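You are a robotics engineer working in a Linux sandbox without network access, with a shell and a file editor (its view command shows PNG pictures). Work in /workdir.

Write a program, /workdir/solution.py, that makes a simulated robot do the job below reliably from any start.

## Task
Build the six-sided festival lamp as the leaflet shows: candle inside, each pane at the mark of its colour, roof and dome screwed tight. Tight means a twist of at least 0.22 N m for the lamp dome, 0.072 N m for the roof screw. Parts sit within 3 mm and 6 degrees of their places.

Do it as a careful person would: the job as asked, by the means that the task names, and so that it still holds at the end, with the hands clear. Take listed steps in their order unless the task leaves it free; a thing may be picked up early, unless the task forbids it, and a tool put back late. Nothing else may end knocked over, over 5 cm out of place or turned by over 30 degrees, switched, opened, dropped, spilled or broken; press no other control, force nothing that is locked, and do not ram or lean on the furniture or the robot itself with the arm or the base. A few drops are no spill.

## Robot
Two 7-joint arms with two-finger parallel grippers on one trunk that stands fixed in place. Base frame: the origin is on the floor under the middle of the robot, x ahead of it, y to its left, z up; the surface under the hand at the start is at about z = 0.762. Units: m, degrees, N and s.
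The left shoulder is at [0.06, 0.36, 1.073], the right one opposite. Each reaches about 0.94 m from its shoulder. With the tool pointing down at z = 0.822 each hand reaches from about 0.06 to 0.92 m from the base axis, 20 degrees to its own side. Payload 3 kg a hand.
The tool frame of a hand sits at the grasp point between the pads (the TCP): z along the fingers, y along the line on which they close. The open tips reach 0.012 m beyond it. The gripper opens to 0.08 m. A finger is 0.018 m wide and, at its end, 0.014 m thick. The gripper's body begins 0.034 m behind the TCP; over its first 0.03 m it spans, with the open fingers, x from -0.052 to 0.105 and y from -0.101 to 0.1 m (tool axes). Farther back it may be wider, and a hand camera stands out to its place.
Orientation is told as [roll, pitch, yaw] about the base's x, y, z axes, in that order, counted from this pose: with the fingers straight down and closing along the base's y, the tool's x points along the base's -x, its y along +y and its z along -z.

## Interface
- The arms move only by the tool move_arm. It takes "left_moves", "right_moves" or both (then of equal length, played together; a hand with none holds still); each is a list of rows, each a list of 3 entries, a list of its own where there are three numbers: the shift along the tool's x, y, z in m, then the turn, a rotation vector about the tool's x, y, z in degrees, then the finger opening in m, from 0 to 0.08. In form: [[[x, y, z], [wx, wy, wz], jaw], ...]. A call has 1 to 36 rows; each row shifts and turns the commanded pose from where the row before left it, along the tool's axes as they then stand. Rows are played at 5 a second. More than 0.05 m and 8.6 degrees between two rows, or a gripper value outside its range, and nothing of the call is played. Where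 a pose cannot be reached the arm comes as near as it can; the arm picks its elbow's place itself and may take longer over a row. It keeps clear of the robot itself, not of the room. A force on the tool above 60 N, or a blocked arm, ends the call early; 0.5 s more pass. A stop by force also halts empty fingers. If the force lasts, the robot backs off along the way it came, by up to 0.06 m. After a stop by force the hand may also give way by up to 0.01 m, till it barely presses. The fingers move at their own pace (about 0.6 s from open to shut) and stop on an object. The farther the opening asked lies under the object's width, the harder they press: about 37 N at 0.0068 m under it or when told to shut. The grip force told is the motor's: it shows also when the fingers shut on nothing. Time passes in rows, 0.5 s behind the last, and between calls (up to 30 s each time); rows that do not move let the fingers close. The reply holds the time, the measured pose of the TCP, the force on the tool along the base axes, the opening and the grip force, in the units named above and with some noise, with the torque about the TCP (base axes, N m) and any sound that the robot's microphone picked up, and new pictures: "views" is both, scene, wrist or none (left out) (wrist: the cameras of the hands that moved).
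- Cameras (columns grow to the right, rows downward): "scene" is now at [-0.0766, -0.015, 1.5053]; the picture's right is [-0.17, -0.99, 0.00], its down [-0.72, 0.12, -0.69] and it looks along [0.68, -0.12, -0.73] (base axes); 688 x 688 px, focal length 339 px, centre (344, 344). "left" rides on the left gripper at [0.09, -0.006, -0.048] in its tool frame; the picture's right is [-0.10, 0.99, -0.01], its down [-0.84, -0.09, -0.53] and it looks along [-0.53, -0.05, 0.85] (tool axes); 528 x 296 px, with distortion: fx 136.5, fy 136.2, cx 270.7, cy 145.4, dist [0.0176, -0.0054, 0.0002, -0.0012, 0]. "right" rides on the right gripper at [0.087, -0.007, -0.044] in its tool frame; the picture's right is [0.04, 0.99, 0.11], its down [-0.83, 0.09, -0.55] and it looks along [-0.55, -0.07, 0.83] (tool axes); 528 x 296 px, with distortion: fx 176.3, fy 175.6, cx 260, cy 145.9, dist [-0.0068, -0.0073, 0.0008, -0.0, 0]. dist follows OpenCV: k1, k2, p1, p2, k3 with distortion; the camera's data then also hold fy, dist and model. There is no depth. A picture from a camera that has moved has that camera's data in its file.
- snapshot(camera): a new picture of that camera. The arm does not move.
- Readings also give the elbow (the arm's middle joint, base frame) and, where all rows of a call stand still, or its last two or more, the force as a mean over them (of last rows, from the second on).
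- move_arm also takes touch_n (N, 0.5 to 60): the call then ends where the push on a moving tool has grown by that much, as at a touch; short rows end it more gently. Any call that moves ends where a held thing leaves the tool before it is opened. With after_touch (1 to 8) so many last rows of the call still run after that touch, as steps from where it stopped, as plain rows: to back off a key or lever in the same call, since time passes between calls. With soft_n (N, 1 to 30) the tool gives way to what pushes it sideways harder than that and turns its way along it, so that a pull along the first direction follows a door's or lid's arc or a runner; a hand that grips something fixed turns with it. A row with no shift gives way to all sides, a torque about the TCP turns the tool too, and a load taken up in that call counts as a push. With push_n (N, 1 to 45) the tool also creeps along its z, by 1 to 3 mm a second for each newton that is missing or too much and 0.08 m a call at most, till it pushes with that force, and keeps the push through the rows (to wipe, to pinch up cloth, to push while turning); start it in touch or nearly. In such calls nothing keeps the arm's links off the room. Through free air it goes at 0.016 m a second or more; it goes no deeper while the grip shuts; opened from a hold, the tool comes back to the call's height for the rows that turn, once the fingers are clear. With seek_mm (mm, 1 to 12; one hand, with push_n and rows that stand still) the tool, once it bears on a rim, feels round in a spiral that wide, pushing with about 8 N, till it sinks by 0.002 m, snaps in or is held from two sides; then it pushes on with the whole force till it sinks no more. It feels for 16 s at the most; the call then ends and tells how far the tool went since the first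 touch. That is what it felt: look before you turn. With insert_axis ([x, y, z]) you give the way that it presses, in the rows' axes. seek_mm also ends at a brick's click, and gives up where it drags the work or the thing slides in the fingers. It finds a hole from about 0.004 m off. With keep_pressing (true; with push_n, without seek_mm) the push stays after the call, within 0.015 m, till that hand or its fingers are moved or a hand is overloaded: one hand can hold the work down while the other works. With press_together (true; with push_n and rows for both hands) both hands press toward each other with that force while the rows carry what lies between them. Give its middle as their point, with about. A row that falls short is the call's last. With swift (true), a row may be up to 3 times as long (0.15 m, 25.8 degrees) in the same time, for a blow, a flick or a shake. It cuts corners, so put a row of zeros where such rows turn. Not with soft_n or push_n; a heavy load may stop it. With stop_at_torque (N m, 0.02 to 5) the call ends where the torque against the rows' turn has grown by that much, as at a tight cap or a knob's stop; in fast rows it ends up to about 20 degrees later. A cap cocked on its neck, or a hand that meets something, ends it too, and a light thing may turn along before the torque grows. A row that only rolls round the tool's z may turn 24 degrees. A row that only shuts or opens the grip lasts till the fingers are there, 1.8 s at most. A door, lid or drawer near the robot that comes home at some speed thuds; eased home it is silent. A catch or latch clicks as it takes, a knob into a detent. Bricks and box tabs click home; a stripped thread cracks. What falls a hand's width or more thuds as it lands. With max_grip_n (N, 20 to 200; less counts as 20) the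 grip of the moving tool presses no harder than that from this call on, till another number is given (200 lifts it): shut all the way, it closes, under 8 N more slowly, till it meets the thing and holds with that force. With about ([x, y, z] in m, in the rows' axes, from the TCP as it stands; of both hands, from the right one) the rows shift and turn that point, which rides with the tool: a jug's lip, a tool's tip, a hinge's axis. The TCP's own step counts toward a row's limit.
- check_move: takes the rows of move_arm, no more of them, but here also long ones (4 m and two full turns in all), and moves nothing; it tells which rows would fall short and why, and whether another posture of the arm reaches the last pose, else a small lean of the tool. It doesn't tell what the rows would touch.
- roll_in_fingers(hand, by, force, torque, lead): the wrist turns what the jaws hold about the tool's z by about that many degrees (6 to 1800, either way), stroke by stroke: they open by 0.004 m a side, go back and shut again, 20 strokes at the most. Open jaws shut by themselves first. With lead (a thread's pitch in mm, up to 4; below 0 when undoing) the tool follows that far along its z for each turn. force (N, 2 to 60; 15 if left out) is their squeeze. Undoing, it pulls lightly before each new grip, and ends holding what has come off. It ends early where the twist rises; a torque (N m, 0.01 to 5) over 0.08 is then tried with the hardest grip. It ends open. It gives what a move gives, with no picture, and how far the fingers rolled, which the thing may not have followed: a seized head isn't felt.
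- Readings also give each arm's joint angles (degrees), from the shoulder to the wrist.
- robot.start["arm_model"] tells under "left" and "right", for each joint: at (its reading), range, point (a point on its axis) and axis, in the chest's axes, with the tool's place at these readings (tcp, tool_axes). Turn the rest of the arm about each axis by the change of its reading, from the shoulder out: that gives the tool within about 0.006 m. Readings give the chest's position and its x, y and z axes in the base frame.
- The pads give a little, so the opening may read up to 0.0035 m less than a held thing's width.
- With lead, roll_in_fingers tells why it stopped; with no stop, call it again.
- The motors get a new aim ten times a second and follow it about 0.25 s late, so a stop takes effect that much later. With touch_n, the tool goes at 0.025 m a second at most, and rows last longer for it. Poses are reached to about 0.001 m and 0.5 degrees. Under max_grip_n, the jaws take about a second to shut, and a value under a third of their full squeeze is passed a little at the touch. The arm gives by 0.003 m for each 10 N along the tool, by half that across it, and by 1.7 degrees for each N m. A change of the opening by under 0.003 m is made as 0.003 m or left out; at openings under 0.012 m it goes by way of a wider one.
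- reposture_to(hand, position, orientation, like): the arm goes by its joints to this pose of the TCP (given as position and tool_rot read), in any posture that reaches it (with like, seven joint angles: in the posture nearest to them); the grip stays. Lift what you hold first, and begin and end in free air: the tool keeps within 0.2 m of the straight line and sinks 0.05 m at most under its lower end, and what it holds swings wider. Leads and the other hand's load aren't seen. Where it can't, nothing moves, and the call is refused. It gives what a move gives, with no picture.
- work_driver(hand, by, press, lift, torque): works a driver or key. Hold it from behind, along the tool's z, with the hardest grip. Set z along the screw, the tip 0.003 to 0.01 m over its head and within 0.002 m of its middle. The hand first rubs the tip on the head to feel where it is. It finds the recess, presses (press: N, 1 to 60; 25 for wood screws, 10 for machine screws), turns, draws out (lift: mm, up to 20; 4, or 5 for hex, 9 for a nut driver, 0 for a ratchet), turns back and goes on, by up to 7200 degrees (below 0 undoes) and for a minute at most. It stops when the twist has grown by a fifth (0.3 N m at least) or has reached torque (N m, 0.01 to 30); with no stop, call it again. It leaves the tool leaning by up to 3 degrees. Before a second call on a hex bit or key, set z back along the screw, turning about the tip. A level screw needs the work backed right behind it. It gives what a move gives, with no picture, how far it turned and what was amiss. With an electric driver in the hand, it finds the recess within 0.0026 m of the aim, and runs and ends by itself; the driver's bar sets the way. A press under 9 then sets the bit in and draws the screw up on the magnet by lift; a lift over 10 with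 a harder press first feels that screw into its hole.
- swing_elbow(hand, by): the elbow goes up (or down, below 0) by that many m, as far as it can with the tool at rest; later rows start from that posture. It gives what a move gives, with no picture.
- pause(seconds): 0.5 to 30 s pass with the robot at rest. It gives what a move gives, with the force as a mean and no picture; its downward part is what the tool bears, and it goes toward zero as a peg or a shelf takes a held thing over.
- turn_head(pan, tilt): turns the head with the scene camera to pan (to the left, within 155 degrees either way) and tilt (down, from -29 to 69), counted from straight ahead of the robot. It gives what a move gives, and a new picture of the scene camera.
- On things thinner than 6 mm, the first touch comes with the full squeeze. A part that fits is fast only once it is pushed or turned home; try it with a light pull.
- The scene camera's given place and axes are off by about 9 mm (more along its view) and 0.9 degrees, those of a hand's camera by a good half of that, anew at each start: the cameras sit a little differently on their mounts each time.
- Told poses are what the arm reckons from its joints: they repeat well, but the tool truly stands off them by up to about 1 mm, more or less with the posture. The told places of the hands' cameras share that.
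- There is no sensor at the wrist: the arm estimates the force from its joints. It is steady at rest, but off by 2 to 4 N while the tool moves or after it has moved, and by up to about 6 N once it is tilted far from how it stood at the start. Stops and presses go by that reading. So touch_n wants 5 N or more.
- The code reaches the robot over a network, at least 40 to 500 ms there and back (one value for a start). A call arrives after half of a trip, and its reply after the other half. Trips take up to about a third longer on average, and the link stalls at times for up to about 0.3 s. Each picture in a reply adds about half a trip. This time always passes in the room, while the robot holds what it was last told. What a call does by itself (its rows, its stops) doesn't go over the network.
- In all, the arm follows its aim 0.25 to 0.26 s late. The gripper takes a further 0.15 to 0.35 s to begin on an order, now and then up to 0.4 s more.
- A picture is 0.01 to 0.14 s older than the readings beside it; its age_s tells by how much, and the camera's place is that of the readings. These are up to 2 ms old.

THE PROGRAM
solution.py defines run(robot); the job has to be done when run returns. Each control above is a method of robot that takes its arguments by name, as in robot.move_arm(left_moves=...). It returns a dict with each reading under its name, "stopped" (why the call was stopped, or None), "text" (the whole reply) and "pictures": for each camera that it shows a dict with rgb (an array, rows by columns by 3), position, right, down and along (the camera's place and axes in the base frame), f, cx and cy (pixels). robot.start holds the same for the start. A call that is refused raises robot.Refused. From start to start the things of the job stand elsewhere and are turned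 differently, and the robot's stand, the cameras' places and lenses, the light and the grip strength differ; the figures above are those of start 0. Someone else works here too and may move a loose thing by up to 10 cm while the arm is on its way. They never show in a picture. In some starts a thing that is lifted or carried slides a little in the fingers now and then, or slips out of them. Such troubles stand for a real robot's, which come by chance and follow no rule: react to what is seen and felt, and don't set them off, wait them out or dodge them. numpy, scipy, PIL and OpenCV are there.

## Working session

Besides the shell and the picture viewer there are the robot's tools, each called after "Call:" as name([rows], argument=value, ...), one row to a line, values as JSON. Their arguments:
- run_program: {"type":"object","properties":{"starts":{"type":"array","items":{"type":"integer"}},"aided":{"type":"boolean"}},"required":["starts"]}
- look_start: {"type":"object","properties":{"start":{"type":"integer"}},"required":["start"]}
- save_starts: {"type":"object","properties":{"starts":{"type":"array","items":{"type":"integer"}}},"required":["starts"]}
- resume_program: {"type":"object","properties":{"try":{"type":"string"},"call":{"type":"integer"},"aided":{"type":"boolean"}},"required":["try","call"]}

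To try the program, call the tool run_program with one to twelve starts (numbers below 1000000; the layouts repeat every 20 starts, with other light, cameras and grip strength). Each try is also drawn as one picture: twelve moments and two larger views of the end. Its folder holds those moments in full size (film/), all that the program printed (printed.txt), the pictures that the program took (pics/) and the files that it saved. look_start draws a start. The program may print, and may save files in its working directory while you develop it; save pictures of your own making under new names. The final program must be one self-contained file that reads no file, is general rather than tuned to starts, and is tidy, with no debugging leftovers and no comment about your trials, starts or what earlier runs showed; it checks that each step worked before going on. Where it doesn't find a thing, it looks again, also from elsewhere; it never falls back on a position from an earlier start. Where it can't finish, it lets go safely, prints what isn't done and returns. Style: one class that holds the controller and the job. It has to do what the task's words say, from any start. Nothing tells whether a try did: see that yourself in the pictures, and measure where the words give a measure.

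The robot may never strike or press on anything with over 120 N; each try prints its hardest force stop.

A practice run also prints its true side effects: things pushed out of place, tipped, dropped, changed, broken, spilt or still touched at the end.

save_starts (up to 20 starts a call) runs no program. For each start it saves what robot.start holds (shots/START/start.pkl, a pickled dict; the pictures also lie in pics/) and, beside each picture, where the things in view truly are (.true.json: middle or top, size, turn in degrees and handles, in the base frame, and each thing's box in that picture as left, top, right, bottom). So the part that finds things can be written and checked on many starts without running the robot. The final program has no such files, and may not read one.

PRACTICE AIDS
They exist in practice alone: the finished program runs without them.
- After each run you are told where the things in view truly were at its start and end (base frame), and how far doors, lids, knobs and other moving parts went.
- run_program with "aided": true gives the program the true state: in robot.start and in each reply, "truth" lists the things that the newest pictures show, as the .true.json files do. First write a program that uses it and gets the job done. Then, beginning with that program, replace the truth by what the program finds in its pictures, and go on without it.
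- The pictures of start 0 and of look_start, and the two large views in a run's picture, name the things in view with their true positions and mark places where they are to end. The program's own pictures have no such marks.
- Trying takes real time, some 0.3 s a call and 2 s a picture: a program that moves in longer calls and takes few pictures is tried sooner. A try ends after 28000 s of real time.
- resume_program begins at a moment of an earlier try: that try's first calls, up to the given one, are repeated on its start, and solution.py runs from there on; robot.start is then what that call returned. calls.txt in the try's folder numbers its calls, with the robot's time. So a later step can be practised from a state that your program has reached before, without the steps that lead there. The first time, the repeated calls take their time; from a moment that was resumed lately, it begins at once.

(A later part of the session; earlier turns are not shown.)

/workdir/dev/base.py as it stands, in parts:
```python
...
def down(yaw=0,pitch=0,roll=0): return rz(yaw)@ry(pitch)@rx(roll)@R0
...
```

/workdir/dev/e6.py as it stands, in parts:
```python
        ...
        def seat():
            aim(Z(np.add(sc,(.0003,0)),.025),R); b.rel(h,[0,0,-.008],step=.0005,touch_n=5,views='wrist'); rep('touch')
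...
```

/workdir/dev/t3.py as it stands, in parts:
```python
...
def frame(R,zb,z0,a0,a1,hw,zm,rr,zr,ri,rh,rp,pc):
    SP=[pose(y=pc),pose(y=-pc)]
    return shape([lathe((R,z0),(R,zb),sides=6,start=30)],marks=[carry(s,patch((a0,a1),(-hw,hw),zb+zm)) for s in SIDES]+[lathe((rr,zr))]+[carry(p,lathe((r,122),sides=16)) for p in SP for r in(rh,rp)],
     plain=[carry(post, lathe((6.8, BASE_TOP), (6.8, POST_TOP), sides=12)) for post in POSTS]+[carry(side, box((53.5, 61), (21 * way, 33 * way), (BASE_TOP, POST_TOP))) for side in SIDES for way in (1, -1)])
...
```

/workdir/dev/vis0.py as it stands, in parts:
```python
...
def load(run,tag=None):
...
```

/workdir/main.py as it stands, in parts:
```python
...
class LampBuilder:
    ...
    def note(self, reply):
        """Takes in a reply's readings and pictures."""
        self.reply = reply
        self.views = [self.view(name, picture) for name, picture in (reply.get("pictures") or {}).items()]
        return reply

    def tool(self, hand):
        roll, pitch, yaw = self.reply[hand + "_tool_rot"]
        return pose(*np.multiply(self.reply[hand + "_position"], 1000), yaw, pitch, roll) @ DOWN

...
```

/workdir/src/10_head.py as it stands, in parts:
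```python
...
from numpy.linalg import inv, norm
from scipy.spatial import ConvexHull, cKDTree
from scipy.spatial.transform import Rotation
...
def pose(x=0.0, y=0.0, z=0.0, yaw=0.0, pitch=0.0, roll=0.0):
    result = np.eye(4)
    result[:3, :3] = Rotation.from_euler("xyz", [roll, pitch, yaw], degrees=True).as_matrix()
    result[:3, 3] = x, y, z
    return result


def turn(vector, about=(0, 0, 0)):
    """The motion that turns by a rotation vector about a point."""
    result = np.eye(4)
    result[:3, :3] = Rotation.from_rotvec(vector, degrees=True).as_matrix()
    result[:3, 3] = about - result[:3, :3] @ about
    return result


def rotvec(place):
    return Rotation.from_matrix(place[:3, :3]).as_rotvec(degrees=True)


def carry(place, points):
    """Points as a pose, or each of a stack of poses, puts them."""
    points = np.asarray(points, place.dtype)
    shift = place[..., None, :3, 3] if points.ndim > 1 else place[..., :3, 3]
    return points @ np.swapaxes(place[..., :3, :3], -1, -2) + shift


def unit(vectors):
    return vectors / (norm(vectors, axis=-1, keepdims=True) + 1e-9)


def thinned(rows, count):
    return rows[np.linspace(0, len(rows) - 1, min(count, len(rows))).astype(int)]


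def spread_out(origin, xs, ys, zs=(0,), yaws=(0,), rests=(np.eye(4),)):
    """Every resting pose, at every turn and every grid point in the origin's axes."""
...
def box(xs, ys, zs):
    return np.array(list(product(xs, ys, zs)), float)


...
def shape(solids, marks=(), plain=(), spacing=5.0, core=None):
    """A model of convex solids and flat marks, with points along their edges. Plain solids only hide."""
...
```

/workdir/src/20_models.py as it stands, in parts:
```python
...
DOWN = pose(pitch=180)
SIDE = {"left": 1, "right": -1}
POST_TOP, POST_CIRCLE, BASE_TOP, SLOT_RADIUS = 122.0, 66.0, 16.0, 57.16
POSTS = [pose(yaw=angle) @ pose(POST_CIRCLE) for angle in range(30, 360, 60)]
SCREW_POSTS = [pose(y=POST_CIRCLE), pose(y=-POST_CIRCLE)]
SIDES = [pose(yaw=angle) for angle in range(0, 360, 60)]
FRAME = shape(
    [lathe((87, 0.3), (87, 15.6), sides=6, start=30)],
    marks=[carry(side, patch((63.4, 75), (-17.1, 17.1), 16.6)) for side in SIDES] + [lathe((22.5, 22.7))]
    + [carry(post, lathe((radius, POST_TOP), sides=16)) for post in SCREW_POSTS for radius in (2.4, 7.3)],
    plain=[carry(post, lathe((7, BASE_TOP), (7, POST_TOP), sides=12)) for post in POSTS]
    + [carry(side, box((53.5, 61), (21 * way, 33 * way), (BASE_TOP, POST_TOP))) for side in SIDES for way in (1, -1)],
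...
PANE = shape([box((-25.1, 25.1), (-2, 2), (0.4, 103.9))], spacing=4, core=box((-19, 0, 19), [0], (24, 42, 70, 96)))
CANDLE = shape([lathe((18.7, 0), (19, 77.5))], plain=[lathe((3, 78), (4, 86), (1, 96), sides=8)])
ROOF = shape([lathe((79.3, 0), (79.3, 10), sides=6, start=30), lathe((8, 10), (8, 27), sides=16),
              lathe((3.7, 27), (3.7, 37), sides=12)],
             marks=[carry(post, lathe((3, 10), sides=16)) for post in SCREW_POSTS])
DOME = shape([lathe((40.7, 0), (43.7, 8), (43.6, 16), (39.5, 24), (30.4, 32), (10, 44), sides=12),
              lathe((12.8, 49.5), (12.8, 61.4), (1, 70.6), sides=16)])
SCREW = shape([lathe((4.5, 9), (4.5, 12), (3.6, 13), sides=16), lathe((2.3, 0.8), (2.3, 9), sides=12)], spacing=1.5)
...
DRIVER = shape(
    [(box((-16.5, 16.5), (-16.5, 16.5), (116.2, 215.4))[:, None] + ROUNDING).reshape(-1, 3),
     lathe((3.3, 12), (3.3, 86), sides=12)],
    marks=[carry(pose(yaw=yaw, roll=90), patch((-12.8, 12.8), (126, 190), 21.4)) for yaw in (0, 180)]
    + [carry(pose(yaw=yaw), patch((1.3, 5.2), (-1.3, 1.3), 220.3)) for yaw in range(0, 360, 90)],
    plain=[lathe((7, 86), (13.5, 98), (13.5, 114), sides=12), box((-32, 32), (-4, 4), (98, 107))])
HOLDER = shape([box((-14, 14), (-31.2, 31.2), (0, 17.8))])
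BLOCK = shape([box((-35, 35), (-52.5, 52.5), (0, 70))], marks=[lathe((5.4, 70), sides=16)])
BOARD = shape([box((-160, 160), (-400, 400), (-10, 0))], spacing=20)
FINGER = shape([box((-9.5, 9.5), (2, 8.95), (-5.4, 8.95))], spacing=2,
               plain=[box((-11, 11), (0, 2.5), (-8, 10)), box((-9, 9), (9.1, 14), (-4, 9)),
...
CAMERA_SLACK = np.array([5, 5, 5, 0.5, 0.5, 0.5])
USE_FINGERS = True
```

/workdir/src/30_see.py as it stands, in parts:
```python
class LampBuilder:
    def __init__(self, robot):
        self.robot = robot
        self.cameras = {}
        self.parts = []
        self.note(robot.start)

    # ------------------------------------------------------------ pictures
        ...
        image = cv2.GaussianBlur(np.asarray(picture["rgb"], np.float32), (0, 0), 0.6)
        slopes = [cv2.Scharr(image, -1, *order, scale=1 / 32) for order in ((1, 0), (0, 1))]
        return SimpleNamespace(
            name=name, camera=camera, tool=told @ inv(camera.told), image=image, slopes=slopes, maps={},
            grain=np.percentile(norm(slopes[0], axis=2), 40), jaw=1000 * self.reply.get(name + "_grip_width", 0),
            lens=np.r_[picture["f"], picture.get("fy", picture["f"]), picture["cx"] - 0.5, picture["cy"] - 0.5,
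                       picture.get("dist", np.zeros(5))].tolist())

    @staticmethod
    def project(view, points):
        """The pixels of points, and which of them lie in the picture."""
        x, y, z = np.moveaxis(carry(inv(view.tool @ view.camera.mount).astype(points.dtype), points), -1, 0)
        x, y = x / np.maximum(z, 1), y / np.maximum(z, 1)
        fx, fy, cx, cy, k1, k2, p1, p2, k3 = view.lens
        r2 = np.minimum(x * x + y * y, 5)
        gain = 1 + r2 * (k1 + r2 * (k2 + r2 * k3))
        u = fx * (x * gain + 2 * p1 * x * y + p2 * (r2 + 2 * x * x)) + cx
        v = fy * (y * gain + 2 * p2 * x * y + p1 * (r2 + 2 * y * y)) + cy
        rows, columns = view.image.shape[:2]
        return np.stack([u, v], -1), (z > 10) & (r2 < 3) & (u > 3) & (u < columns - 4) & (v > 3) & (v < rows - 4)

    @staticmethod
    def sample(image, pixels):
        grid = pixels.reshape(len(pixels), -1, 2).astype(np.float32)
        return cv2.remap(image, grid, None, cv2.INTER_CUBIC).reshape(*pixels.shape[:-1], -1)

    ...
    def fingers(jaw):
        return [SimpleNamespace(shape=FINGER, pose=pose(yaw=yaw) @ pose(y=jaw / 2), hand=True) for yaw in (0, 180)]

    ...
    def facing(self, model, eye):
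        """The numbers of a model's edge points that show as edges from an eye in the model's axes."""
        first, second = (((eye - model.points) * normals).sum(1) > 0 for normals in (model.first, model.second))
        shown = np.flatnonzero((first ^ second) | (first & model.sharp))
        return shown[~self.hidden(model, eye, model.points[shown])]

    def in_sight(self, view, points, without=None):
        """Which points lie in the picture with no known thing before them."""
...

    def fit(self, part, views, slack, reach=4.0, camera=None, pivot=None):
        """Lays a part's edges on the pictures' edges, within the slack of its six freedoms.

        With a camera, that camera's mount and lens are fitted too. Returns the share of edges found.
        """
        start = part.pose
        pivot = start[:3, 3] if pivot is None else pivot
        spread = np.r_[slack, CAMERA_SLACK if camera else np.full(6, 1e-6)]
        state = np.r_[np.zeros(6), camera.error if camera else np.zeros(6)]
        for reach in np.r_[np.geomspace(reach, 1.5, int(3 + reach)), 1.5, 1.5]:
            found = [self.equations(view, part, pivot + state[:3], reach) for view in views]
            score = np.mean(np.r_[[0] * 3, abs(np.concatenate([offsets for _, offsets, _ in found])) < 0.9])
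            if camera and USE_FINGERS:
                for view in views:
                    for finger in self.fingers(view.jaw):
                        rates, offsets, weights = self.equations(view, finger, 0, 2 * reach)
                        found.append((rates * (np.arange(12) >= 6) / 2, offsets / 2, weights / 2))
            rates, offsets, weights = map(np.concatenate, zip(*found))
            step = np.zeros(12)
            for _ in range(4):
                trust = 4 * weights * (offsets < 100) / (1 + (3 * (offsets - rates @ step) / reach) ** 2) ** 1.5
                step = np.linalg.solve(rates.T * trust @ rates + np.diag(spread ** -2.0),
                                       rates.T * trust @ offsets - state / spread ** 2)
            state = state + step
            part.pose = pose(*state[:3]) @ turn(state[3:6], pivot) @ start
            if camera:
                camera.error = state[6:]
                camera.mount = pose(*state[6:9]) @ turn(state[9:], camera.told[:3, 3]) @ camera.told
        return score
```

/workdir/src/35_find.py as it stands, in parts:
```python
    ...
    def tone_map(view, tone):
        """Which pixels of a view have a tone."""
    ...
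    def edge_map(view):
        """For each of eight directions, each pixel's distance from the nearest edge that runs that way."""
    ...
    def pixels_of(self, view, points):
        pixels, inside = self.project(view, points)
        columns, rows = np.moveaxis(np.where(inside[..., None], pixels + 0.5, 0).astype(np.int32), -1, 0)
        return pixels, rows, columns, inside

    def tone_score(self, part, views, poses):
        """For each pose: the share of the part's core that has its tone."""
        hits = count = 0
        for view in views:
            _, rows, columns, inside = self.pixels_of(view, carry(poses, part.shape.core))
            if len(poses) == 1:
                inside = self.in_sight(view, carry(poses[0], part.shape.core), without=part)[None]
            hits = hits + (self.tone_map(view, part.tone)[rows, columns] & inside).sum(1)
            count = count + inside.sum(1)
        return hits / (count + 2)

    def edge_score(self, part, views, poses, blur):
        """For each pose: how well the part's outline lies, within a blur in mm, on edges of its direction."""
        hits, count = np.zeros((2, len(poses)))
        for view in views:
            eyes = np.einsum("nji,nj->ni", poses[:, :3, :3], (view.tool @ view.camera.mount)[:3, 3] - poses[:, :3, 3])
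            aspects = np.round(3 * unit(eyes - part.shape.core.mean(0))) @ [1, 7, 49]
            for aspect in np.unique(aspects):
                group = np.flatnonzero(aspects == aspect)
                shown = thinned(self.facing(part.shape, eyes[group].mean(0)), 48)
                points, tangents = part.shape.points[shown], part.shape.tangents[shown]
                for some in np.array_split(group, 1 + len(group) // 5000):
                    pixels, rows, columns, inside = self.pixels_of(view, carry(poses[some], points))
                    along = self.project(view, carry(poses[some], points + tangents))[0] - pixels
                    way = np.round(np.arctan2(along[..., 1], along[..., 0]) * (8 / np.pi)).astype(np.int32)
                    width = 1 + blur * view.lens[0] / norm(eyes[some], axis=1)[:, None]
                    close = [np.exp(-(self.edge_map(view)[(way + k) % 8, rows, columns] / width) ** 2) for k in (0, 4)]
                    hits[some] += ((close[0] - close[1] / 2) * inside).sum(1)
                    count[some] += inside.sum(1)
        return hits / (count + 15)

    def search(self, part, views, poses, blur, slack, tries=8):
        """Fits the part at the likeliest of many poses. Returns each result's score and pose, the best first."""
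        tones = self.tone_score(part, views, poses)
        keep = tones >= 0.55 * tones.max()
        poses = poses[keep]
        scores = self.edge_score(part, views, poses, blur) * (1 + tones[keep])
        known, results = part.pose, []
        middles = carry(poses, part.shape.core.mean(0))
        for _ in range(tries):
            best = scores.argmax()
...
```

```bash
cd /workdir
python - <<'EOF'
import pickle
s=pickle.load(open('/workdir/shots/0/start.pkl','rb'))
m=s['arm_model']; print(type(m['left']), m['left'].keys() if isinstance(m['left'],dict) else '')
for h in m:
    if h in('left','right'):
        x=m[h]; j=x['joints'] if 'joints' in x else x
        print(h, j[-1] if isinstance(j,list) else {k:v for k,v in j.items()})
print([k for k in s if k!='pictures'])
EOF
cat dev/e11.py dev/e12.py dev/e13.py | cut -c1-260; ls runs/025_start1/pics | head -8; head -5 runs/025_start1/calls.txt; grep -h "reach" runs/025_*/printed.txt | head -3
```

```text
<class 'dict'> dict_keys(['at', 'range', 'point', 'axis', 'slides', 'tcp', 'tool_axes'])
left {'at': [11.08, 6.12, 4.75, 104.74, -0.51, 69.13, 16.01], 'range': [[-164.0, 164.0], [-99.0, 99.0], [-164.0, 164.0], [6.0, 174.0], [-164.0, 164.0], [-33.0, 179.0], [-209.0, 119.0]], 'point': [[0.06, 0.36, 0.0], [0.06, 0.36, 0.0], [0.093, 0.3535, 0.3142], [0.1719, 0.3311, 0.3054], [0.5454, 0.2248, 0.246], [0.5454, 0.2248, 0.246], [0.63, 0.2005, 0.139]], 'axis': [[0.0, 0.0, -1.0], [0.1923, 0.9813, 0.0], [-0.1046, 0.0205, -0.9943], [0.2724, 0.9621, -0.0088], [-0.8984, 0.2576, 0.3557], [0.2755, 0.9613, -0.0004], [-0.0006, 0.0006, 1.0]], 'slides': [False, False, False, False, False, False, False], 'tcp': [0.6301, 0.2005, 0.039], 'tool_axes': [[-1.0, -0.0003, -0.0006], [-0.0003, 1.0, -0.0006], [0.0006, -0.0006, -1.0]]}
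right {'at': [5.55, -15.97, 5.13, 142.07, 1.71, 53.86, 9.45], 'range': [[-164.0, 164.0], [-99.0, 99.0], [-164.0, 164.0], [6.0, 174.0], [-164.0, 164.0], [-33.0, 179.0], [-209.0, 119.0]], 'point': [[0.06, -0.36, 0.0], [0.06, -0.36, 0.0], [-0.0266, -0.3684, 0.3038], [0.0514, -0.3534, 0.3264], [0.4048, -0.2921, 0.1665], [0.4048, -0.2921, 0.1665], [0.4916, -0.2777, 0.0595]], 'axis': [[0.0, 0.0, 1.0], [-0.0966, 0.9953, 0.0], [-0.2739, -0.0266, 0.9614], [-0.1818, 0.983, -0.0246], [0.7966, 0.1325, -0.5898], [-0.1645, 0.9864, -0.0005], [0.0, -0.0005, -1.0]], 'slides': [False, False, False, False, False, False, False], 'tcp': [0.4916, -0.2777, -0.0405], 'tool_axes': [[-1.0, -0.0003, 0.0], [-0.0003, 1.0, -0.0005], [0.0, -0.0005, -1.0]]}
['stopped', 'text', 't', 'left_position', 'left_tool_rot', 'left_contact_force', 'left_ft_torque', 'left_grip_width', 'left_finger_force', 'left_joint angles', 'left_elbow', 'right_position', 'right_tool_rot', 'right_contact_force', 'right_ft_torque', 'right_grip_width', 'right_finger_force', 'right_joint angles', 'right_elbow', 'chest position', 'chest axes', 'head pan, tilt', 'arm_model']
def run(robot):
    b=B(robot); T=list(b.truth); h='right'
    F=np.array([.4945,-.0707,.790]); fy=-2.05; z0=F[2]; Z=lambda p,z:np.r_[p[:2],z0+z]
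    L=.198
    def rep(tag):
        P,Q=b.pose(h); tip=(P+Q[:,2]*L)*1000; l=b.last
        sh=[t for t in b.truth if 'shaft' in t['name']]; s=[t for t in b.truth if 'roof screw' in t['name']]
        print(tag,l['t'],tip.round(1),l[h+'_tool_rot'][2],'Fz',l[h+'_contact_force'][2],[(t['pivot'],t['now']) for t in sh],[(t['centre'],t['yaw'],t['tilt']) for t in s],(l['stopped'] or '')[:90])
    try:
        b.grip(h,.018)
        sc=[.344,-.2255]; R=down(88)
        b.over(h,Z(sc,.06),R,z0+.2); b.fine(h,Z(sc,.042),R)
        b.go(h,Z(sc,.026),R,step=.001,touch_n=5)
        b.rel(h,[0,0,.0007]); b.grip(h,0.0,max_grip_n=25)
        b.go(h,Z(sc,.06),step=.003)
        H=[.4925,-.1372]; R=down(fy)
        b.over(h,Z(H,.17),R,z0+.2); b.fine(h,Z(H,.152),R)
        b.go(h,Z(H,.135),R,step=.001,touch_n=5); b.say(h,'in')
        if b.pose(h)[0][2]>z0+.1455:
            b.play(h,b.still(h,5),push_n=6,seek_mm=3,views='wrist'); b.say(h,'seek'); b.tell('roof screw,frame')
        b.note(robot.roll_in_fingers(hand=h,by=360,force=15,lead=0.8)); b.say(h,'roll'); b.jaw[h]=.018
        b.rel(h,[0,0,.04],step=.005,views='wrist',tag='set'); b.tell('roof screw')
        S=[t['centre'] for t in b.find('roof screw')]
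        R=down(88); b.jaw[h]=.07; D=np.array([.5472,-.4087])
        b.over(h,Z(D,.26),R,z0+.27); b.fine(h,Z(D,.25),R); b.go(h,Z(D,.204),R,step=.01); b.grip(h,0.0,max_grip_n=200); home=b.pose(h); b.pic(h,'drv')
        b.go(h,Z(D,.30),R,step=.01,views='wrist',tag='drv')
        for sc in S:
            b.over(h,Z(sc,.16+L),R,z0+.38); b.fine(h,Z(sc,.139+L),R); b.pic(h,'over_screw'); rep('over')
            b.note(robot.work_driver(hand=h,by=7200,press=12,lift=4)); b.say(h,'wd'); b.pic(h,'wd'); rep('wd'); b.tell('frame')
            b.rel(h,[0,0,.02],step=.002,views='wrist'); rep('up')
        b.over(h,Z(home[0],.28),home[1],z0+.38); b.fine(h,Z(home[0],.275),home[1]); b.pic(h,'drv_back'); b.go(h,home[0]-[0,0,.003],home[1],step=.005,touch_n=6); b.say(h,'back'); b.grip(h,.07); b.go(h,Z(D,.27),views='wrist'); b.tell('electric,block')
        c=np.array([.532,-.291]); R=down(0); b.jaw[h]=.045
        b.over(h,Z(c,.27),down(88),z0+.27,views='wrist',tag='dome')
    finally: b.save()
def run(robot):
    b=B(robot); T=list(b.truth); h='right'
    F=np.array([.4945,-.0707,.790]); fy=-2.05; z0=F[2]; Z=lambda p,z:np.r_[p[:2],z0+z]
    try:
        c=np.array([.532,-.2913]); R=down(-90); b.jaw[h]=.045
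        b.go(h,Z(c,.27),down(0)); b.go(h,Z(c,.27),R)
        b.go(h,Z(c,.10),R,step=.02,touch_n=8); b.fine(h,Z(c,.09),R); b.pic(h,'dome'); b.go(h,Z(c,.052),R,step=.005,touch_n=6); b.say(h,'at')
        b.grip(h,0.0,max_grip_n=200,views='wrist',tag='dome_held'); b.say(h,'held')
        b.go(h,Z(c,.23),R,step=.02,views='wrist',tag='dome_held'); b.say(h,'up'); b.tell('dome')
        b.go(h,Z(F,.23),R); b.fine(h,Z(F,.215),R); b.pic(h,'dome_over'); b.tell('dome,lamp roof')
        b.go(h,Z(F,.17),R,step=.002,touch_n=6,views='wrist'); b.say(h,'on'); b.tell('dome,frame')
        for i in range(5):
            b.note(robot.roll_in_fingers(hand=h,by=1080,force=20,lead=1.25,torque=.3)); b.say(h,'roll'); st=b.last['stopped']; b.jaw[h]=b.last[h+'_grip_width']; b.pic(h,'rolled'); b.tell('dome,frame')
            if st: break
    finally: b.save()
def run(robot):
    b=B(robot); T=list(b.truth); h='right'
    def rep(tag):
        l=b.last; print(tag,l[h+'_tool_rot'][2],'Fz',l[h+'_contact_force'][2],'Mz',l[h+'_ft_torque'][2],[(t['name'][5:9],t['yaw']) for t in b.truth if t['name'] in('lamp dome','lamp frame')],(l['stopped'] or '')[:60],[x for x in l['text'].split('\n') if 'heard
    try:
        b.play(h,b.still(h,4),views='wrist'); rep('open')
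        b.grip(h,0.0,max_grip_n=200); b.play(h,b.still(h,4),views='wrist'); rep('shut')
        b.play(h,b.still(h,8),push_n=25,views='wrist'); rep('push')
        for i in range(14):
            b.play(h,[[[0,0,0],[0,0,1.0],0.0]]+b.still(h,5),push_n=25,views='wrist'); rep(f'turn {i}')
        b.play(h,b.still(h,4),views='wrist'); rep('rest')
        b.grip(h,.045); b.play(h,b.still(h,4),views='wrist'); rep('open')
    finally: b.save()
000_left.json
000_left.png
000_right.json
000_right.png
000_scene.json
000_scene.png
003_left.json
003_left.png
1 1.6 s move_arm
2 3.4 s move_arm
3 5.0 s move_arm
4 7.7 s move_arm
5 10.1 s move_arm
{'stopped': None, 'text': 'right hand would fall short: row 2 (row 2: the arm is stretched; short by 0.437 m and 0.0 degrees; no clear posture reaches the last pose from here)', 'right hand would fall short': 'row 2 (row 2: the arm is stretched; short by 0.437 m and 0.0 degrees; no clear posture reaches the last pose from here)', 'truth': [{'name': 'red mosaic pane', 'centre': [0.57, 0.097, 0.842], 'size': [0.051, 0.004, 0.104], 'yaw': 170.0, 'tilt': 0, 'foot_top_z': [0.79, 0.894]}, {'name': 'blue mosaic pane', 'centre': [0.574, 0.216, 0.842], 'size': [0.051, 0.004, 0.104], 'yaw': 17.0, 'tilt': 0, 'foot_top_z': [0.79, 0.894]}, {'name': 'yellow mosaic pane', 'centre': [0.494, 0.098, 0.842], 'size': [0.051, 0.004, 0.104], 'yaw': -1.0, 'tilt': 0, 'foot_top_z': [0.79, 0.894]}, {'name': 'red mosaic pane', 'centre': [0.39, 0.103, 0.842], 'size': [0.051, 0.004, 0.104], 'yaw': 15.0, 'tilt': 0, 'foot_top_z': [0.79, 0.894]}, {'name': 'blue mosaic pane', 'centre': [0.484, 0.219, 0.842], 'size': [0.051, 0.004, 0.104], 'yaw': 167.0, 'tilt': 0, 'foot_top_z': [0.79, 0.894]}, {'name': 'yellow mosaic pane', 'centre': [0.404, 0.225, 0.842], 'size': [0.051, 0.004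, 0.104], 'yaw': 168.0, 'tilt': 0, 'foot_top_z': [0.79, 0.894]}, {'name': 'battery candle', 'centre': [0.402, -0.202, 0.838], 'size': [0.038, 0.038, 0.096], 'yaw': 104.0, 'tilt': 0, 'foot_top_z': [0.79, 0.886]}, {'name': 'lamp roof', 'centre': [0.375, -0.369, 0.808], 'size': [0.159, 0.138, 0.037], 'yaw': 145.0, 'tilt': 0, 'foot_top_z': [0.79, 0.827]}, {'name': 'lamp dome', 'centre': [0.532, -0.292, 0.825], 'size': [0.088, 0.088, 0.07], 'yaw': 41.0, 'tilt': 0, 'foot_top_z': [0.79, 0.86]}, {'name': 'electric cross screwdriver', 'centre': [0.547, -0.409, 0.949], 'size': [0.042, 0.042, 0.134], 'yaw': -92.0, 'tilt': 0, 'foot_top_z': [0.882, 1.016]}, {'name': 'way bar (green end pushed in: it drives in; red: o', 'centre': [0.542, -0.408, 0.898], 'moves': 'slides', 'axis': [-1.0, 0.03, -0.01], 'now': 0.005, 'shut_open': [-0.005, 0.005]}, {'name': 'tool block', 'centre': [0.548, -0.408, 0.825], 'size': [0.105, 0.07, 0.07], 'yaw': -92.0, 'tilt': 0, 'foot_top_z': [0.79, 0.86]}], 'pictures': {}}
{'stopped': None, 'text': 'every row is in reach', 'every row is in reach': '', 'truth': [{'name': 'red mosaic pane', 'centre': [0.57, 0.097, 0.842], 'size': [0.051, 0.004, 0.104], 'yaw': 170.0, 'tilt': 0, 'foot_top_z': [0.79, 0.894]}, {'name': 'blue mosaic pane', 'centre': [0.574, 0.216, 0.842], 'size': [0.051, 0.004, 0.104], 'yaw': 17.0, 'tilt': 0, 'foot_top_z': [0.79, 0.894]}, {'name': 'yellow mosaic pane', 'centre': [0.494, 0.098, 0.842], 'size': [0.051, 0.004, 0.104], 'yaw': -1.0, 'tilt': 0, 'foot_top_z': [0.79, 0.894]}, {'name': 'red mosaic pane', 'centre': [0.39, 0.103, 0.842], 'size': [0.051, 0.004, 0.104], 'yaw': 15.0, 'tilt': 0, 'foot_top_z': [0.79, 0.894]}, {'name': 'blue mosaic pane', 'centre': [0.484, 0.219, 0.842], 'size': [0.051, 0.004, 0.104], 'yaw': 167.0, 'tilt': 0, 'foot_top_z':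 [0.79, 0.894]}, {'name': 'yellow mosaic pane', 'centre': [0.404, 0.225, 0.842], 'size': [0.051, 0.004, 0.104], 'yaw': 168.0, 'tilt': 0, 'foot_top_z': [0.79, 0.894]}, {'name': 'battery candle', 'centre': [0.402, -0.202, 0.838], 'size': [0.038, 0.038, 0.096], 'yaw': 104.0, 'tilt': 0, 'foot_top_z': [0.79, 0.886]}, {'name': 'lamp roof', 'centre': [0.375, -0.369, 0.808], 'size': [0.159, 0.138, 0.037], 'yaw': 145.0, 'tilt': 0, 'foot_top_z': [0.79, 0.827]}, {'name': 'lamp dome', 'centre': [0.532, -0.292, 0.825], 'size': [0.088, 0.088, 0.07], 'yaw': 41.0, 'tilt': 0, 'foot_top_z': [0.79, 0.86]}, {'name': 'electric cross screwdriver', 'centre': [0.547, -0.409, 0.949], 'size': [0.042, 0.042, 0.134], 'yaw': -92.0, 'tilt': 0, 'foot_top_z': [0.882, 1.016]}, {'name': 'way bar (green end pushed in: it drives in; red: o', 'centre': [0.542, -0.408, 0.898], 'moves': 'slides', 'axis': [-1.0, 0.03, -0.01], 'now': 0.005, 'shut_open': [-0.005, 0.005]}, {'name': 'tool block', 'centre': [0.548, -0.408, 0.825], 'size': [0.105, 0.07, 0.07], 'yaw': -92.0, 'tilt': 0, 'foot_top_z': [0.79, 0.86]}], 'pictures': {}}
```

```bash
cd /workdir && cat > src/50_move.py <<'EOF'

    # ------------------------------------------------------------ moving

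    def jaw(self, hand):
        return 1000 * self.reply[hand + "_grip_width"]

    def held(self, hand):
        return [part for part in self.parts if part.hand == hand]

    def where(self, part):
        return self.tool(part.hand) @ part.pose if part.hand else part.pose

    def call(self, control, **arguments):
        """Works one of the robot's controls and makes sure that what was held still is."""
        self.note(getattr(self.robot, control)(**arguments))
        for part in self.parts:
            if part.hand and self.jaw(part.hand) < 1.5:
                part.spot, part.pose, part.hand = self.where(part), None, None
                raise RuntimeError(f"the {part.name} slipped out of the fingers")
        return self.reply["stopped"]

    def rest(self, hand, rows=1, **options):
        return self.call("move_arm", **{hand + "_moves": [[[0] * 3, [0] * 3, self.openings[hand] / 1000]] * rows},
                         **options)

    def grip(self, hand, opening, **options):
        self.openings[hand] = opening
        self.rest(hand, **options)

    def move(self, hand, *places, stride=45.0, **options):
        """Takes the tool through poses along straight lines. Returns whether a touch ended the move."""
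        rows, here = [], self.tool(hand)
        for place in places:
            shift, spin = (place - here)[:3, 3], rotvec(inv(here) @ place)
            count = int(max(norm(shift) / stride, norm(spin) / 8.4)) + 1
            rows += [[(shift @ (here @ turn(spin * k / count))[:3, :3] / count / 1000).tolist(),
                      (spin / count).tolist(), self.openings[hand] / 1000] for k in range(count)]
            here = place
        for first in range(0, len(rows), 36):
            stopped = self.call("move_arm", **{hand + "_moves": rows[first:first + 36]}, **options)
            if stopped and "touch_n" not in options:
                raise RuntimeError(f"the {hand} arm was stopped: {stopped}")
            if stopped:
                return True
        return False

    def lift(self, hand, height, **options):
        return self.move(hand, pose(z=height) @ self.tool(hand), **options)

    def settle(self, hand, place, point=(0, 0, 0)):
        """Goes to a pose, and corrects until a point that rides with the tool is where it should be."""
        self.move(hand, place, stride=20)
        for _ in range(4):
            miss = carry(place, point) - carry(self.tool(hand), point)
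            if norm(miss) < 0.35:
                return
            if norm(miss) > 8:
                raise RuntimeError(f"the {hand} hand falls short")
            self.move(hand, pose(*miss) @ self.tool(hand))

    def room(self, hand, places, without=()):
        """For each tool pose: the free room about the hand and its load, as a multiple of what they need."""
        half = self.openings[hand] / 2
        spans = [((-9.5, -half - 15), (9.5, half + 15, 12), 4), ((-9.5, -half - 26), (9.5, half + 26, -8), 4),
                 ((-52, -101), (105, 101, -34), 12)]
        for part in self.held(hand):
            corners = carry(part.pose, part.shape.corners)
            spans.append((corners.min(0)[:2], corners.max(0), 6))
        things = [carry(part.pose, np.r_[part.shape.corners, part.shape.points]) for part in self.parts
                  if part.pose is not None and not part.hand and not any(part is other for other in without)]
        points = carry(inv(places), np.vstack([carry(self.board, LEAFLET), *things]))
        return np.min([np.maximum((low - points[..., :2]).max(2), (points - high).max(2)).min(1) / need
                       for low, high, need in spans], axis=0)

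    def winding(self, hand, place):
        """How far the wrist would be turned from the middle of its range at a tool pose."""
        wrist = SIDE[hand] * (self.reply[hand + "_joint angles"][6] - WRIST_MIDDLE)
        return (wrist + heading(place) - heading(self.tool(hand)) + 180) % 360 - 180

    def route(self, hand, place):
        """The way to a pose: up, across above all that stands in between, and down."""
        here = self.tool(hand)
        shift, swing = (place - here)[:2, 3], self.winding(hand, place) - self.winding(hand, here)
        height = max(here[2, 3], place[2, 3], self.board[2, 3] + (POST_TOP + 30) * (norm(shift) > 100))
        way = np.array([pose(*here[:2, 3] + share * shift, height, heading(here) + share * swing) @ DOWN
                        for share in np.linspace(0, 1, 31)])
        while self.room(hand, way).min() < 2:
            way = pose(z=10) @ way
        return [*way[::15], place]

    def travel(self, hand, place):
        self.move(hand, *self.route(hand, place))

    def reachable(self, hand, place):
        way = [self.tool(hand), *self.route(hand, place)]
        rows = [[(step[:3, 3] / 1000).tolist(), rotvec(step).tolist(), self.openings[hand] / 1000]
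                for step in inv(way[:-1]) @ way[1:]]
        return "fall short" not in self.robot.check_move(**{hand + "_moves": rows})["text"]

    def choose(self, hand, places, without=(), bias=0.0):
        """Of tool poses that would all do, the number of a reachable one with room and an easy wrist."""
        windings = np.array([self.winding(hand, place) for place in places])
        merits = np.minimum(self.room(hand, places, without), 1) - (windings / 200) ** 4 + bias
        for best in np.argsort(-merits)[:16]:
            if self.reachable(hand, places[best]):
                return best
        raise RuntimeError(f"the {hand} hand doesn't reach")

    def park(self, hand):
        """Takes a hand up and out to its side."""
        middle = heading(self.tool(hand)) - self.winding(hand, self.tool(hand)) / 2
        self.travel(hand, pose(*carry(self.board, (-40, 360 * SIDE[hand], 320)), middle) @ DOWN)
EOF
python - <<'EOF'
import re
p='/workdir/src/10_head.py'; s=open(p).read()
s=s.replace('''def carry(place, points):''','''def heading(place):
    """A pose's turn about the vertical, read from its y axis."""
    return np.degrees(np.arctan2(-place[0, 1], place[1, 1]))


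def lean(place):
    """The angle between a pose's z axis and the vertical."""
    return np.degrees(np.arccos(np.clip(place[2, 2], -1, 1)))


def apart(first, second):
    """The level distance between two poses."""
    return norm((first - second)[:2, 3])


def carry(place, points):''')
open(p,'w').write(s)
EOF
```

```text
(no output)
```

```bash
cd /workdir && python - <<'EOF'
p='/workdir/src/20_models.py'; s=open(p).read()
s=s.replace('''BOARD = shape([box((-160, 160), (-400, 400), (-10, 0))], spacing=20)\n''','')
s=s.replace('''SIDE = {"left": 1, "right": -1}\n''','''SIDE = {"left": 1, "right": -1}\nWRIST_MIDDLE = -45.0\n''')
s=s.replace('''USE_FINGERS = True\n''','''
# In the axes of the frame on its board: the board's middle, half size and thickness, and the leaflet's easel.
BOARD_MIDDLE, BOARD_HALF, BOARD_THICKNESS = (-20, 0), (160, 400), 10
LEAFLET = carry(pose(170, pitch=19), box([0], range(-320, 321, 20), range(0, 301, 20)))


def thing(name, model, tone, **traits):
    """A part of the kit. Its pose is in the base frame, or in the tool's while a hand holds it."""
    usual = dict(
        pose=None, hand=None, spot=None, seat=None,
        # How it is looked for: grid step, turns and heights tried, slack of the fit, least score, viewing distance.
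        grid=5, turns=[0], levels=[0], slack=(8, 8, 0.7, 0.1, 0.1, 8), least=0.45, distance=340,
        # How it is taken: height of the TCP on it, turns and shifts of the tool, opening, width, grip force.
        height=0, grasps=range(0, 360, 15), shifts=[0], opening=0, width=0, force=200)
    return SimpleNamespace(name=name, shape=model, tone=tone, **{**usual, **traits})

''')
open(p,'w').write(s)

p='/workdir/src/30_see.py'; s=open(p).read()
s=s.replace('''        self.parts = []
        self.note(robot.start)
''','''        self.openings = dict.fromkeys(SIDE, 80)
        self.board = None
        self.marks = []
        round_slack = (8, 8, 0.7, 0.1, 0.1, 0.1)
        self.frame = thing("frame", FRAME, "dark", turns=range(-24, 25, 8), seat=pose(), least=0.5)
        self.candle = thing("candle", CANDLE, "pale", grid=4, slack=round_slack, height=76, opening=56, width=37)
        self.panes = [thing(tone + " pane", PANE, tone, grid=4, turns=range(0, 180, 10), slack=(6, 6, 1, 2.5, 2.5, 10),
                            height=94, grasps=(0, 180), opening=22, width=4) for tone in 2 * ("red", "yellow", "blue")]
        self.roof = thing("roof", ROOF, "wood", grid=6, turns=range(0, 180, 6), height=24.5, opening=40, width=15.6)
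        self.screws = [thing("screw", SCREW, "steel", grid=1.5, levels=(0, 9), slack=round_slack, distance=150,
                             height=19, shifts=(0, 3, -3, 6, -6), opening=18, width=7.7, force=25) for _ in range(2)]
        self.dome = thing("dome", DOME, "brass", turns=(0, 15), least=0.38, height=55, opening=45, width=25.8)
        self.driver = thing("screwdriver", DRIVER, "green", turns=range(0, 180, 15), levels=[6], least=0.4,
                            slack=(8, 8, 1, 1.5, 1.5, 10), height=198, grasps=(90, 270), opening=70, width=42.2)
        self.block = thing("tool block", BLOCK, "wood", turns=range(0, 180, 10))
        self.holder = thing("screw holder", HOLDER, "russet", grid=4, turns=range(0, 180, 15))
        self.parts = [self.frame, self.driver, self.block, self.candle, self.roof, self.dome, self.holder,
                      *self.panes, *self.screws]
        self.note(robot.start)
''')
s=s.replace("if camera and USE_FINGERS:","if camera:")
s=s.replace("With a camera, that camera's mount and lens are fitted too.","With a camera, that camera's mount is fitted too.")
s=s.replace('''                camera.error = state[6:]
                camera.mount = pose(*state[6:9]) @ turn(state[9:], camera.told[:3, 3]) @ camera.told
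''','''                self.remount(camera, state[6:])
''')
s=s.replace('''    def fit(self, part''','''    @staticmethod
    def remount(camera, error):
        camera.error = error
        camera.mount = pose(*error[:3]) @ turn(error[3:], camera.told[:3, 3]) @ camera.told

    def fit(self, part''')
s=s.replace("def fit(self, part, views, slack, reach=4.0, camera=None, pivot=None):","def fit(self, part, views, slack, reach=3.0, camera=None):")
s=s.replace("pivot = start[:3, 3] if pivot is None else pivot","pivot = np.zeros(3) if part.hand else start[:3, 3]")
open(p,'w').write(s)

p='/workdir/src/35_find.py'; s=open(p).read()
a=s.index('    def tone_score')
s=s[:a]+'''    def tone_score(self, part, views, poses):
        """For each pose: the share of the part's core that has its tone."""
        hits = count = 0
        for view in views:
            places = np.float32(view.tool @ poses if part.hand else poses)
            _, rows, columns, inside = self.pixels_of(view, carry(places, part.shape.core))
            if len(poses) == 1:
                inside = self.in_sight(view, carry(places[0], part.shape.core), without=part)[None]
            hits = hits + (self.tone_map(view, part.tone)[rows, columns] & inside).sum(1)
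            count = count + inside.sum(1)
        return hits / (count + 2)

    def edge_score(self, part, views, poses, blur):
        """For each pose: how well the part's outline lies, within a blur in mm, on edges of its direction."""
        hits, count = np.zeros((2, len(poses)))
        for view in views:
            places = np.float32(view.tool @ poses if part.hand else poses)
            eyes = np.einsum("nji,nj->ni", places[:, :3, :3], (view.tool @ view.camera.mount - places)[:, :3, 3])
            aspects = np.round(3 * unit(eyes - part.shape.core.mean(0))) @ [1, 7, 49]
            for aspect in np.unique(aspects):
                group = np.flatnonzero(aspects == aspect)
                shown = thinned(self.facing(part.shape, eyes[group].mean(0)), 48)
                points, tangents = part.shape.points[shown], part.shape.tangents[shown]
                for some in np.array_split(group, 1 + len(group) // 5000):
                    pixels, rows, columns, inside = self.pixels_of(view, carry(places[some], points))
                    along = self.project(view, carry(places[some], points + tangents))[0] - pixels
                    way = np.round(np.arctan2(along[..., 1], along[..., 0]) * (8 / np.pi)).astype(np.int32)
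                    width = 1 + blur * view.lens[0] / norm(eyes[some], axis=1)[:, None]
                    close = [np.exp(-(self.edge_map(view)[(way + k) % 8, rows, columns] / width) ** 2) for k in (0, 4)]
                    hits[some] += ((close[0] - close[1] / 2) * inside).sum(1)
                    count[some] += inside.sum(1)
        return hits / (count + 15)

    def search(self, part, views, poses, slack, tries=8):
        """Fits a part at the likeliest of many poses, and takes the best that is good enough and not its twin's."""
        tones = self.tone_score(part, views, poses)
        keep = tones >= 0.55 * tones.max()
        poses = poses[keep]
        scores = self.edge_score(part, views, poses, 0.6 * part.grid) * (1 + tones[keep])
        middles = carry(poses, part.shape.core.mean(0))
        twins = [cKDTree(carry(other.pose, other.shape.core)) for other in self.parts
                 if other.name == part.name and other is not part and other.pose is not None]
        record, result = part.least, None
        known = part.pose
        for _ in range(tries):
            best = scores.argmax()
            if scores[best] == -np.inf:
                break
            scores[norm(middles - middles[best], axis=1) < 1.8 * part.grid] = -np.inf
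            part.pose = poses[best].astype(float)
            score = self.fit(part, views, slack) * min(1, 0.4 + self.tone_score(part, views, part.pose[None])[0])
            core = carry(part.pose, part.shape.core)
            self.trace(part, views, score)
            if score > record and all(twin.query(core)[0].min() > 2.5 * part.grid for twin in twins):
                record, result = score, part.pose
        part.pose = known if result is None else result
        return result is not None

    def trace(self, part, views, score):
        pass
'''
open(p,'w').write(s)
EOF
sed -i 's/return \[SimpleNamespace(shape=FINGER, pose=pose(yaw=yaw) @ pose(y=jaw \/ 2), hand=True) for yaw in (0, 180)\]/return [thing("finger", FINGER, "dark", pose=pose(yaw=yaw) @ pose(y=jaw \/ 2), hand=True) for yaw in (0, 180)]/' src/30_see.py
cat > src/60_look.py <<'EOF'

    # ------------------------------------------------------------ looking about

    def picture(self, hand):
        self.rest(hand, views="wrist")
        return next(view for view in self.views if view.name == hand)

    def picture_from(self, hand, place):
        """A picture from a tool pose, or from as little above it as leaves room."""
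        while self.room(hand, place[None])[0] < 2:
            place = pose(z=10) @ place
        self.travel(hand, place)
        return self.picture(hand)

    def look_around(self, hand, point, distance, yaws=(0, 80, 160)):
        """Pictures of a point from several sides."""
        places = [pose(yaw=-SIDE[hand] * yaw) @ DOWN for yaw in yaws]
        aim = carry(self.cameras[hand].mount, (0, 0, distance))
        return [self.picture_from(hand, pose(*point - carry(place, aim)) @ place) for place in places]

    def find(self, part, views, spot, reach):
        """Searches pictures for a part that stands within reach of a spot."""
        steps = np.arange(-reach, reach + 1, part.grid)
        levels = part.levels if part.seat is None else [part.seat[2, 3]]
        poses = spread_out(pose(*spot[:2, 3], self.board[2, 3], heading(self.board)), steps, steps, levels, part.turns)
        beyond = abs(carry(inv(self.board), poses[:, :3, 3])[:, :2] - BOARD_MIDDLE) > BOARD_HALF
        poses[beyond.any(1), 2, 3] -= BOARD_THICKNESS
        return self.search(part, views, poses, part.slack)

    def hunt(self, hand, part):
        """Looks for a part around where it was last, then from other places all over the board."""
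        spots = [self.board @ pose(x, y) for x in (-120, 40) for y in (-300, -100, 100, 300)]
        for spot in [part.spot] + sorted(spots, key=lambda spot: apart(spot, part.spot)):
            views = self.look_around(hand, np.r_[spot[:2, 3], self.board[2, 3] + 20], part.distance)
            if self.find(part, views, spot, 90 + part.distance / 4):
                return
        raise RuntimeError(f"the {part.name} is nowhere to be seen")

    def track(self, part, views):
        """Measures a part anew, where it stood or else nearby. What is built goes along with its part."""
        found = (self.search(part, views, part.pose[None], part.slack) or self.find(part, views, part.pose, 120))
        if not (found and self.fit(part, views[-1:], [0.01] * 6) > 0.7 * part.least):
            part.spot, part.pose = part.pose, None
            return False
        if part.seat is not None:
            lamp = part.pose @ inv(part.seat)
            for other in self.built():
                other.pose = lamp @ other.seat
        return True

    def gauge(self, part, views):
        """Measures how a part sits in the fingers."""
        if self.search(part, views, part.pose[None], (1, 0.4, 1, 0.4, 1.5, 1.5)):
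            return
        steps = part.grid * np.arange(-8, 9) / 2
        slides = spread_out(pose(), steps, [0], steps, rests=[pose(pitch=tilt) for tilt in range(-30, 31, 2)])
        self.search(part, views, slides @ part.pose, (3, 0.4, 3, 0.4, 3, 1.5))

    def built(self):
        return [part for part in self.parts if part.seat is not None]

    def find_frame(self):
        """Finds the frame roughly with the head camera; between looks, the hands get out of the way."""
        poses = spread_out(pose(), np.arange(350, 800, 6), np.arange(-350, 300, 6), np.arange(670, 900, 30),
                           self.frame.turns)
        for pan in (0, -15, 15, None):
            views = [view for view in self.views if view.name == "scene"]
            if views and self.search(self.frame, views, poses, (30, 30, 30, 0.1, 0.1, 8), tries=16):
                self.board = self.frame.pose
                return
            if pan is not None:
                for hand in SIDE:
                    self.move(hand, pose(450, 430 * SIDE[hand], max(1150, self.tool(hand)[2, 3])) @ DOWN)
                self.call("turn_head", pan=pan, tilt=47)
        raise RuntimeError("the frame is nowhere to be seen")

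    def calibrate(self, hand, close, far):
        """Finds how a hand's camera sits and its colour cast from the fingers, then refines both it and the frame."""
        camera = self.cameras[hand]
        shifts = spread_out(pose(), *[np.arange(-20, 21, 2.0)] * 3)
        scores = sum(self.edge_score(finger, [view], shifts @ finger.pose, 0.7)
                     + 0.3 * self.tone_score(finger, [view], shifts @ finger.pose)
                     for view in close + far for finger in self.fingers(view.jaw))
        self.remount(camera, np.r_[-shifts[scores.argmax(), :3, 3], 0, 0, 0])
        poses = spread_out(self.frame.pose, *[np.arange(-44, 45, 4)] * 3, range(-8, 9, 4))
        self.frame.pose = poses[self.edge_score(self.frame, close, poses, 3).argmax()].astype(float)
        for views in (close, close, close + far):
            score = self.fit(self.frame, views, (20, 20, 20, 0.05, 0.05, 5), camera=camera)
        if score < self.frame.least:
            raise RuntimeError(f"the {hand} camera doesn't see the frame well")
        self.board = self.frame.pose
        backs = [carry(view.tool @ finger.pose, box([9], [11.5], (-2, 1, 4)))
                 for view in close for finger in self.fingers(view.jaw)]
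        grey = np.median(np.vstack([self.sample(view.image, self.project(view, points)[0])
                                    for view, points in zip(np.repeat(close, 2), backs)]), axis=0)
        camera.white = grey / grey.mean()

    def read_marks(self, views):
        """The colour of the mark at each side of the frame."""
        tones = [pane.tone for pane in self.panes]
        votes = np.zeros((6, 6))
        for view, (number, side) in product(views, enumerate(SIDES)):
            points = carry(self.frame.pose @ side, box((68, 71), range(-12, 13, 6), [BASE_TOP]))
            _, rows, columns, _ = self.pixels_of(view, points[self.in_sight(view, points + (0, 0, 1))])
            votes[number] += [self.tone_map(view, tone)[rows, columns].sum() for tone in tones]
        sides, choices = linear_sum_assignment(-votes)
        self.votes = votes[:, :3]
        if (votes[sides, choices] < np.maximum(votes.max(1) / 2, 3)).any():
            raise RuntimeError("the marks' colours are unclear")
        return [tones[choice] for choice in choices]

    def survey(self):
        """Finds the frame, its marks and the loose parts, and sets up the hands' cameras."""
        self.find_frame()
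        loose = {"right": [self.driver, self.block, self.candle, self.roof, self.dome, self.holder], "left": self.panes}
        of_frame = []
        for hand in SIDE:
            self.make_way(hand)
            self.openings[hand] = 80
            far = self.look_around(hand, carry(self.board, (-20, 220 * SIDE[hand], 50)), 340)
            self.openings[hand] = 40
            close = self.look_around(hand, carry(self.board, (0, 0, 60)), 250, (160, 90, 20, -50))
            self.calibrate(hand, close, far)
            of_frame += close
            for part in loose[hand]:
                part.spot, part.pose = self.board @ pose(-20, 250 * SIDE[hand]), None
            for part in loose[hand]:
                if not self.find(part, far, part.spot, 190):
                    self.hunt(hand, part)
        self.marks = self.read_marks(of_frame)
        for screw in self.screws:
            screw.spot = self.holder.pose
EOF
sed -i 's/^from scipy.spatial import ConvexHull/from scipy.optimize import linear_sum_assignment\nfrom scipy.spatial import ConvexHull/' src/10_head.py
python - <<'EOF'
p='/workdir/src/50_move.py'; s=open(p).read()
a=s.index('    def park')
s=s[:a]+'''    def park(self, hand):
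        """Takes a hand up and out to its side."""
        place = self.board @ pose(-40, 360 * SIDE[hand], 320, -40 * SIDE[hand]) @ DOWN
        if norm((place - self.tool(hand))[:3, 3]) > 50:
            self.travel(hand, place)

    def make_way(self, hand):
        self.park("left" if hand == "right" else "right")
'''
open(p,'w').write(s)
EOF
```

```text
(no output)
```

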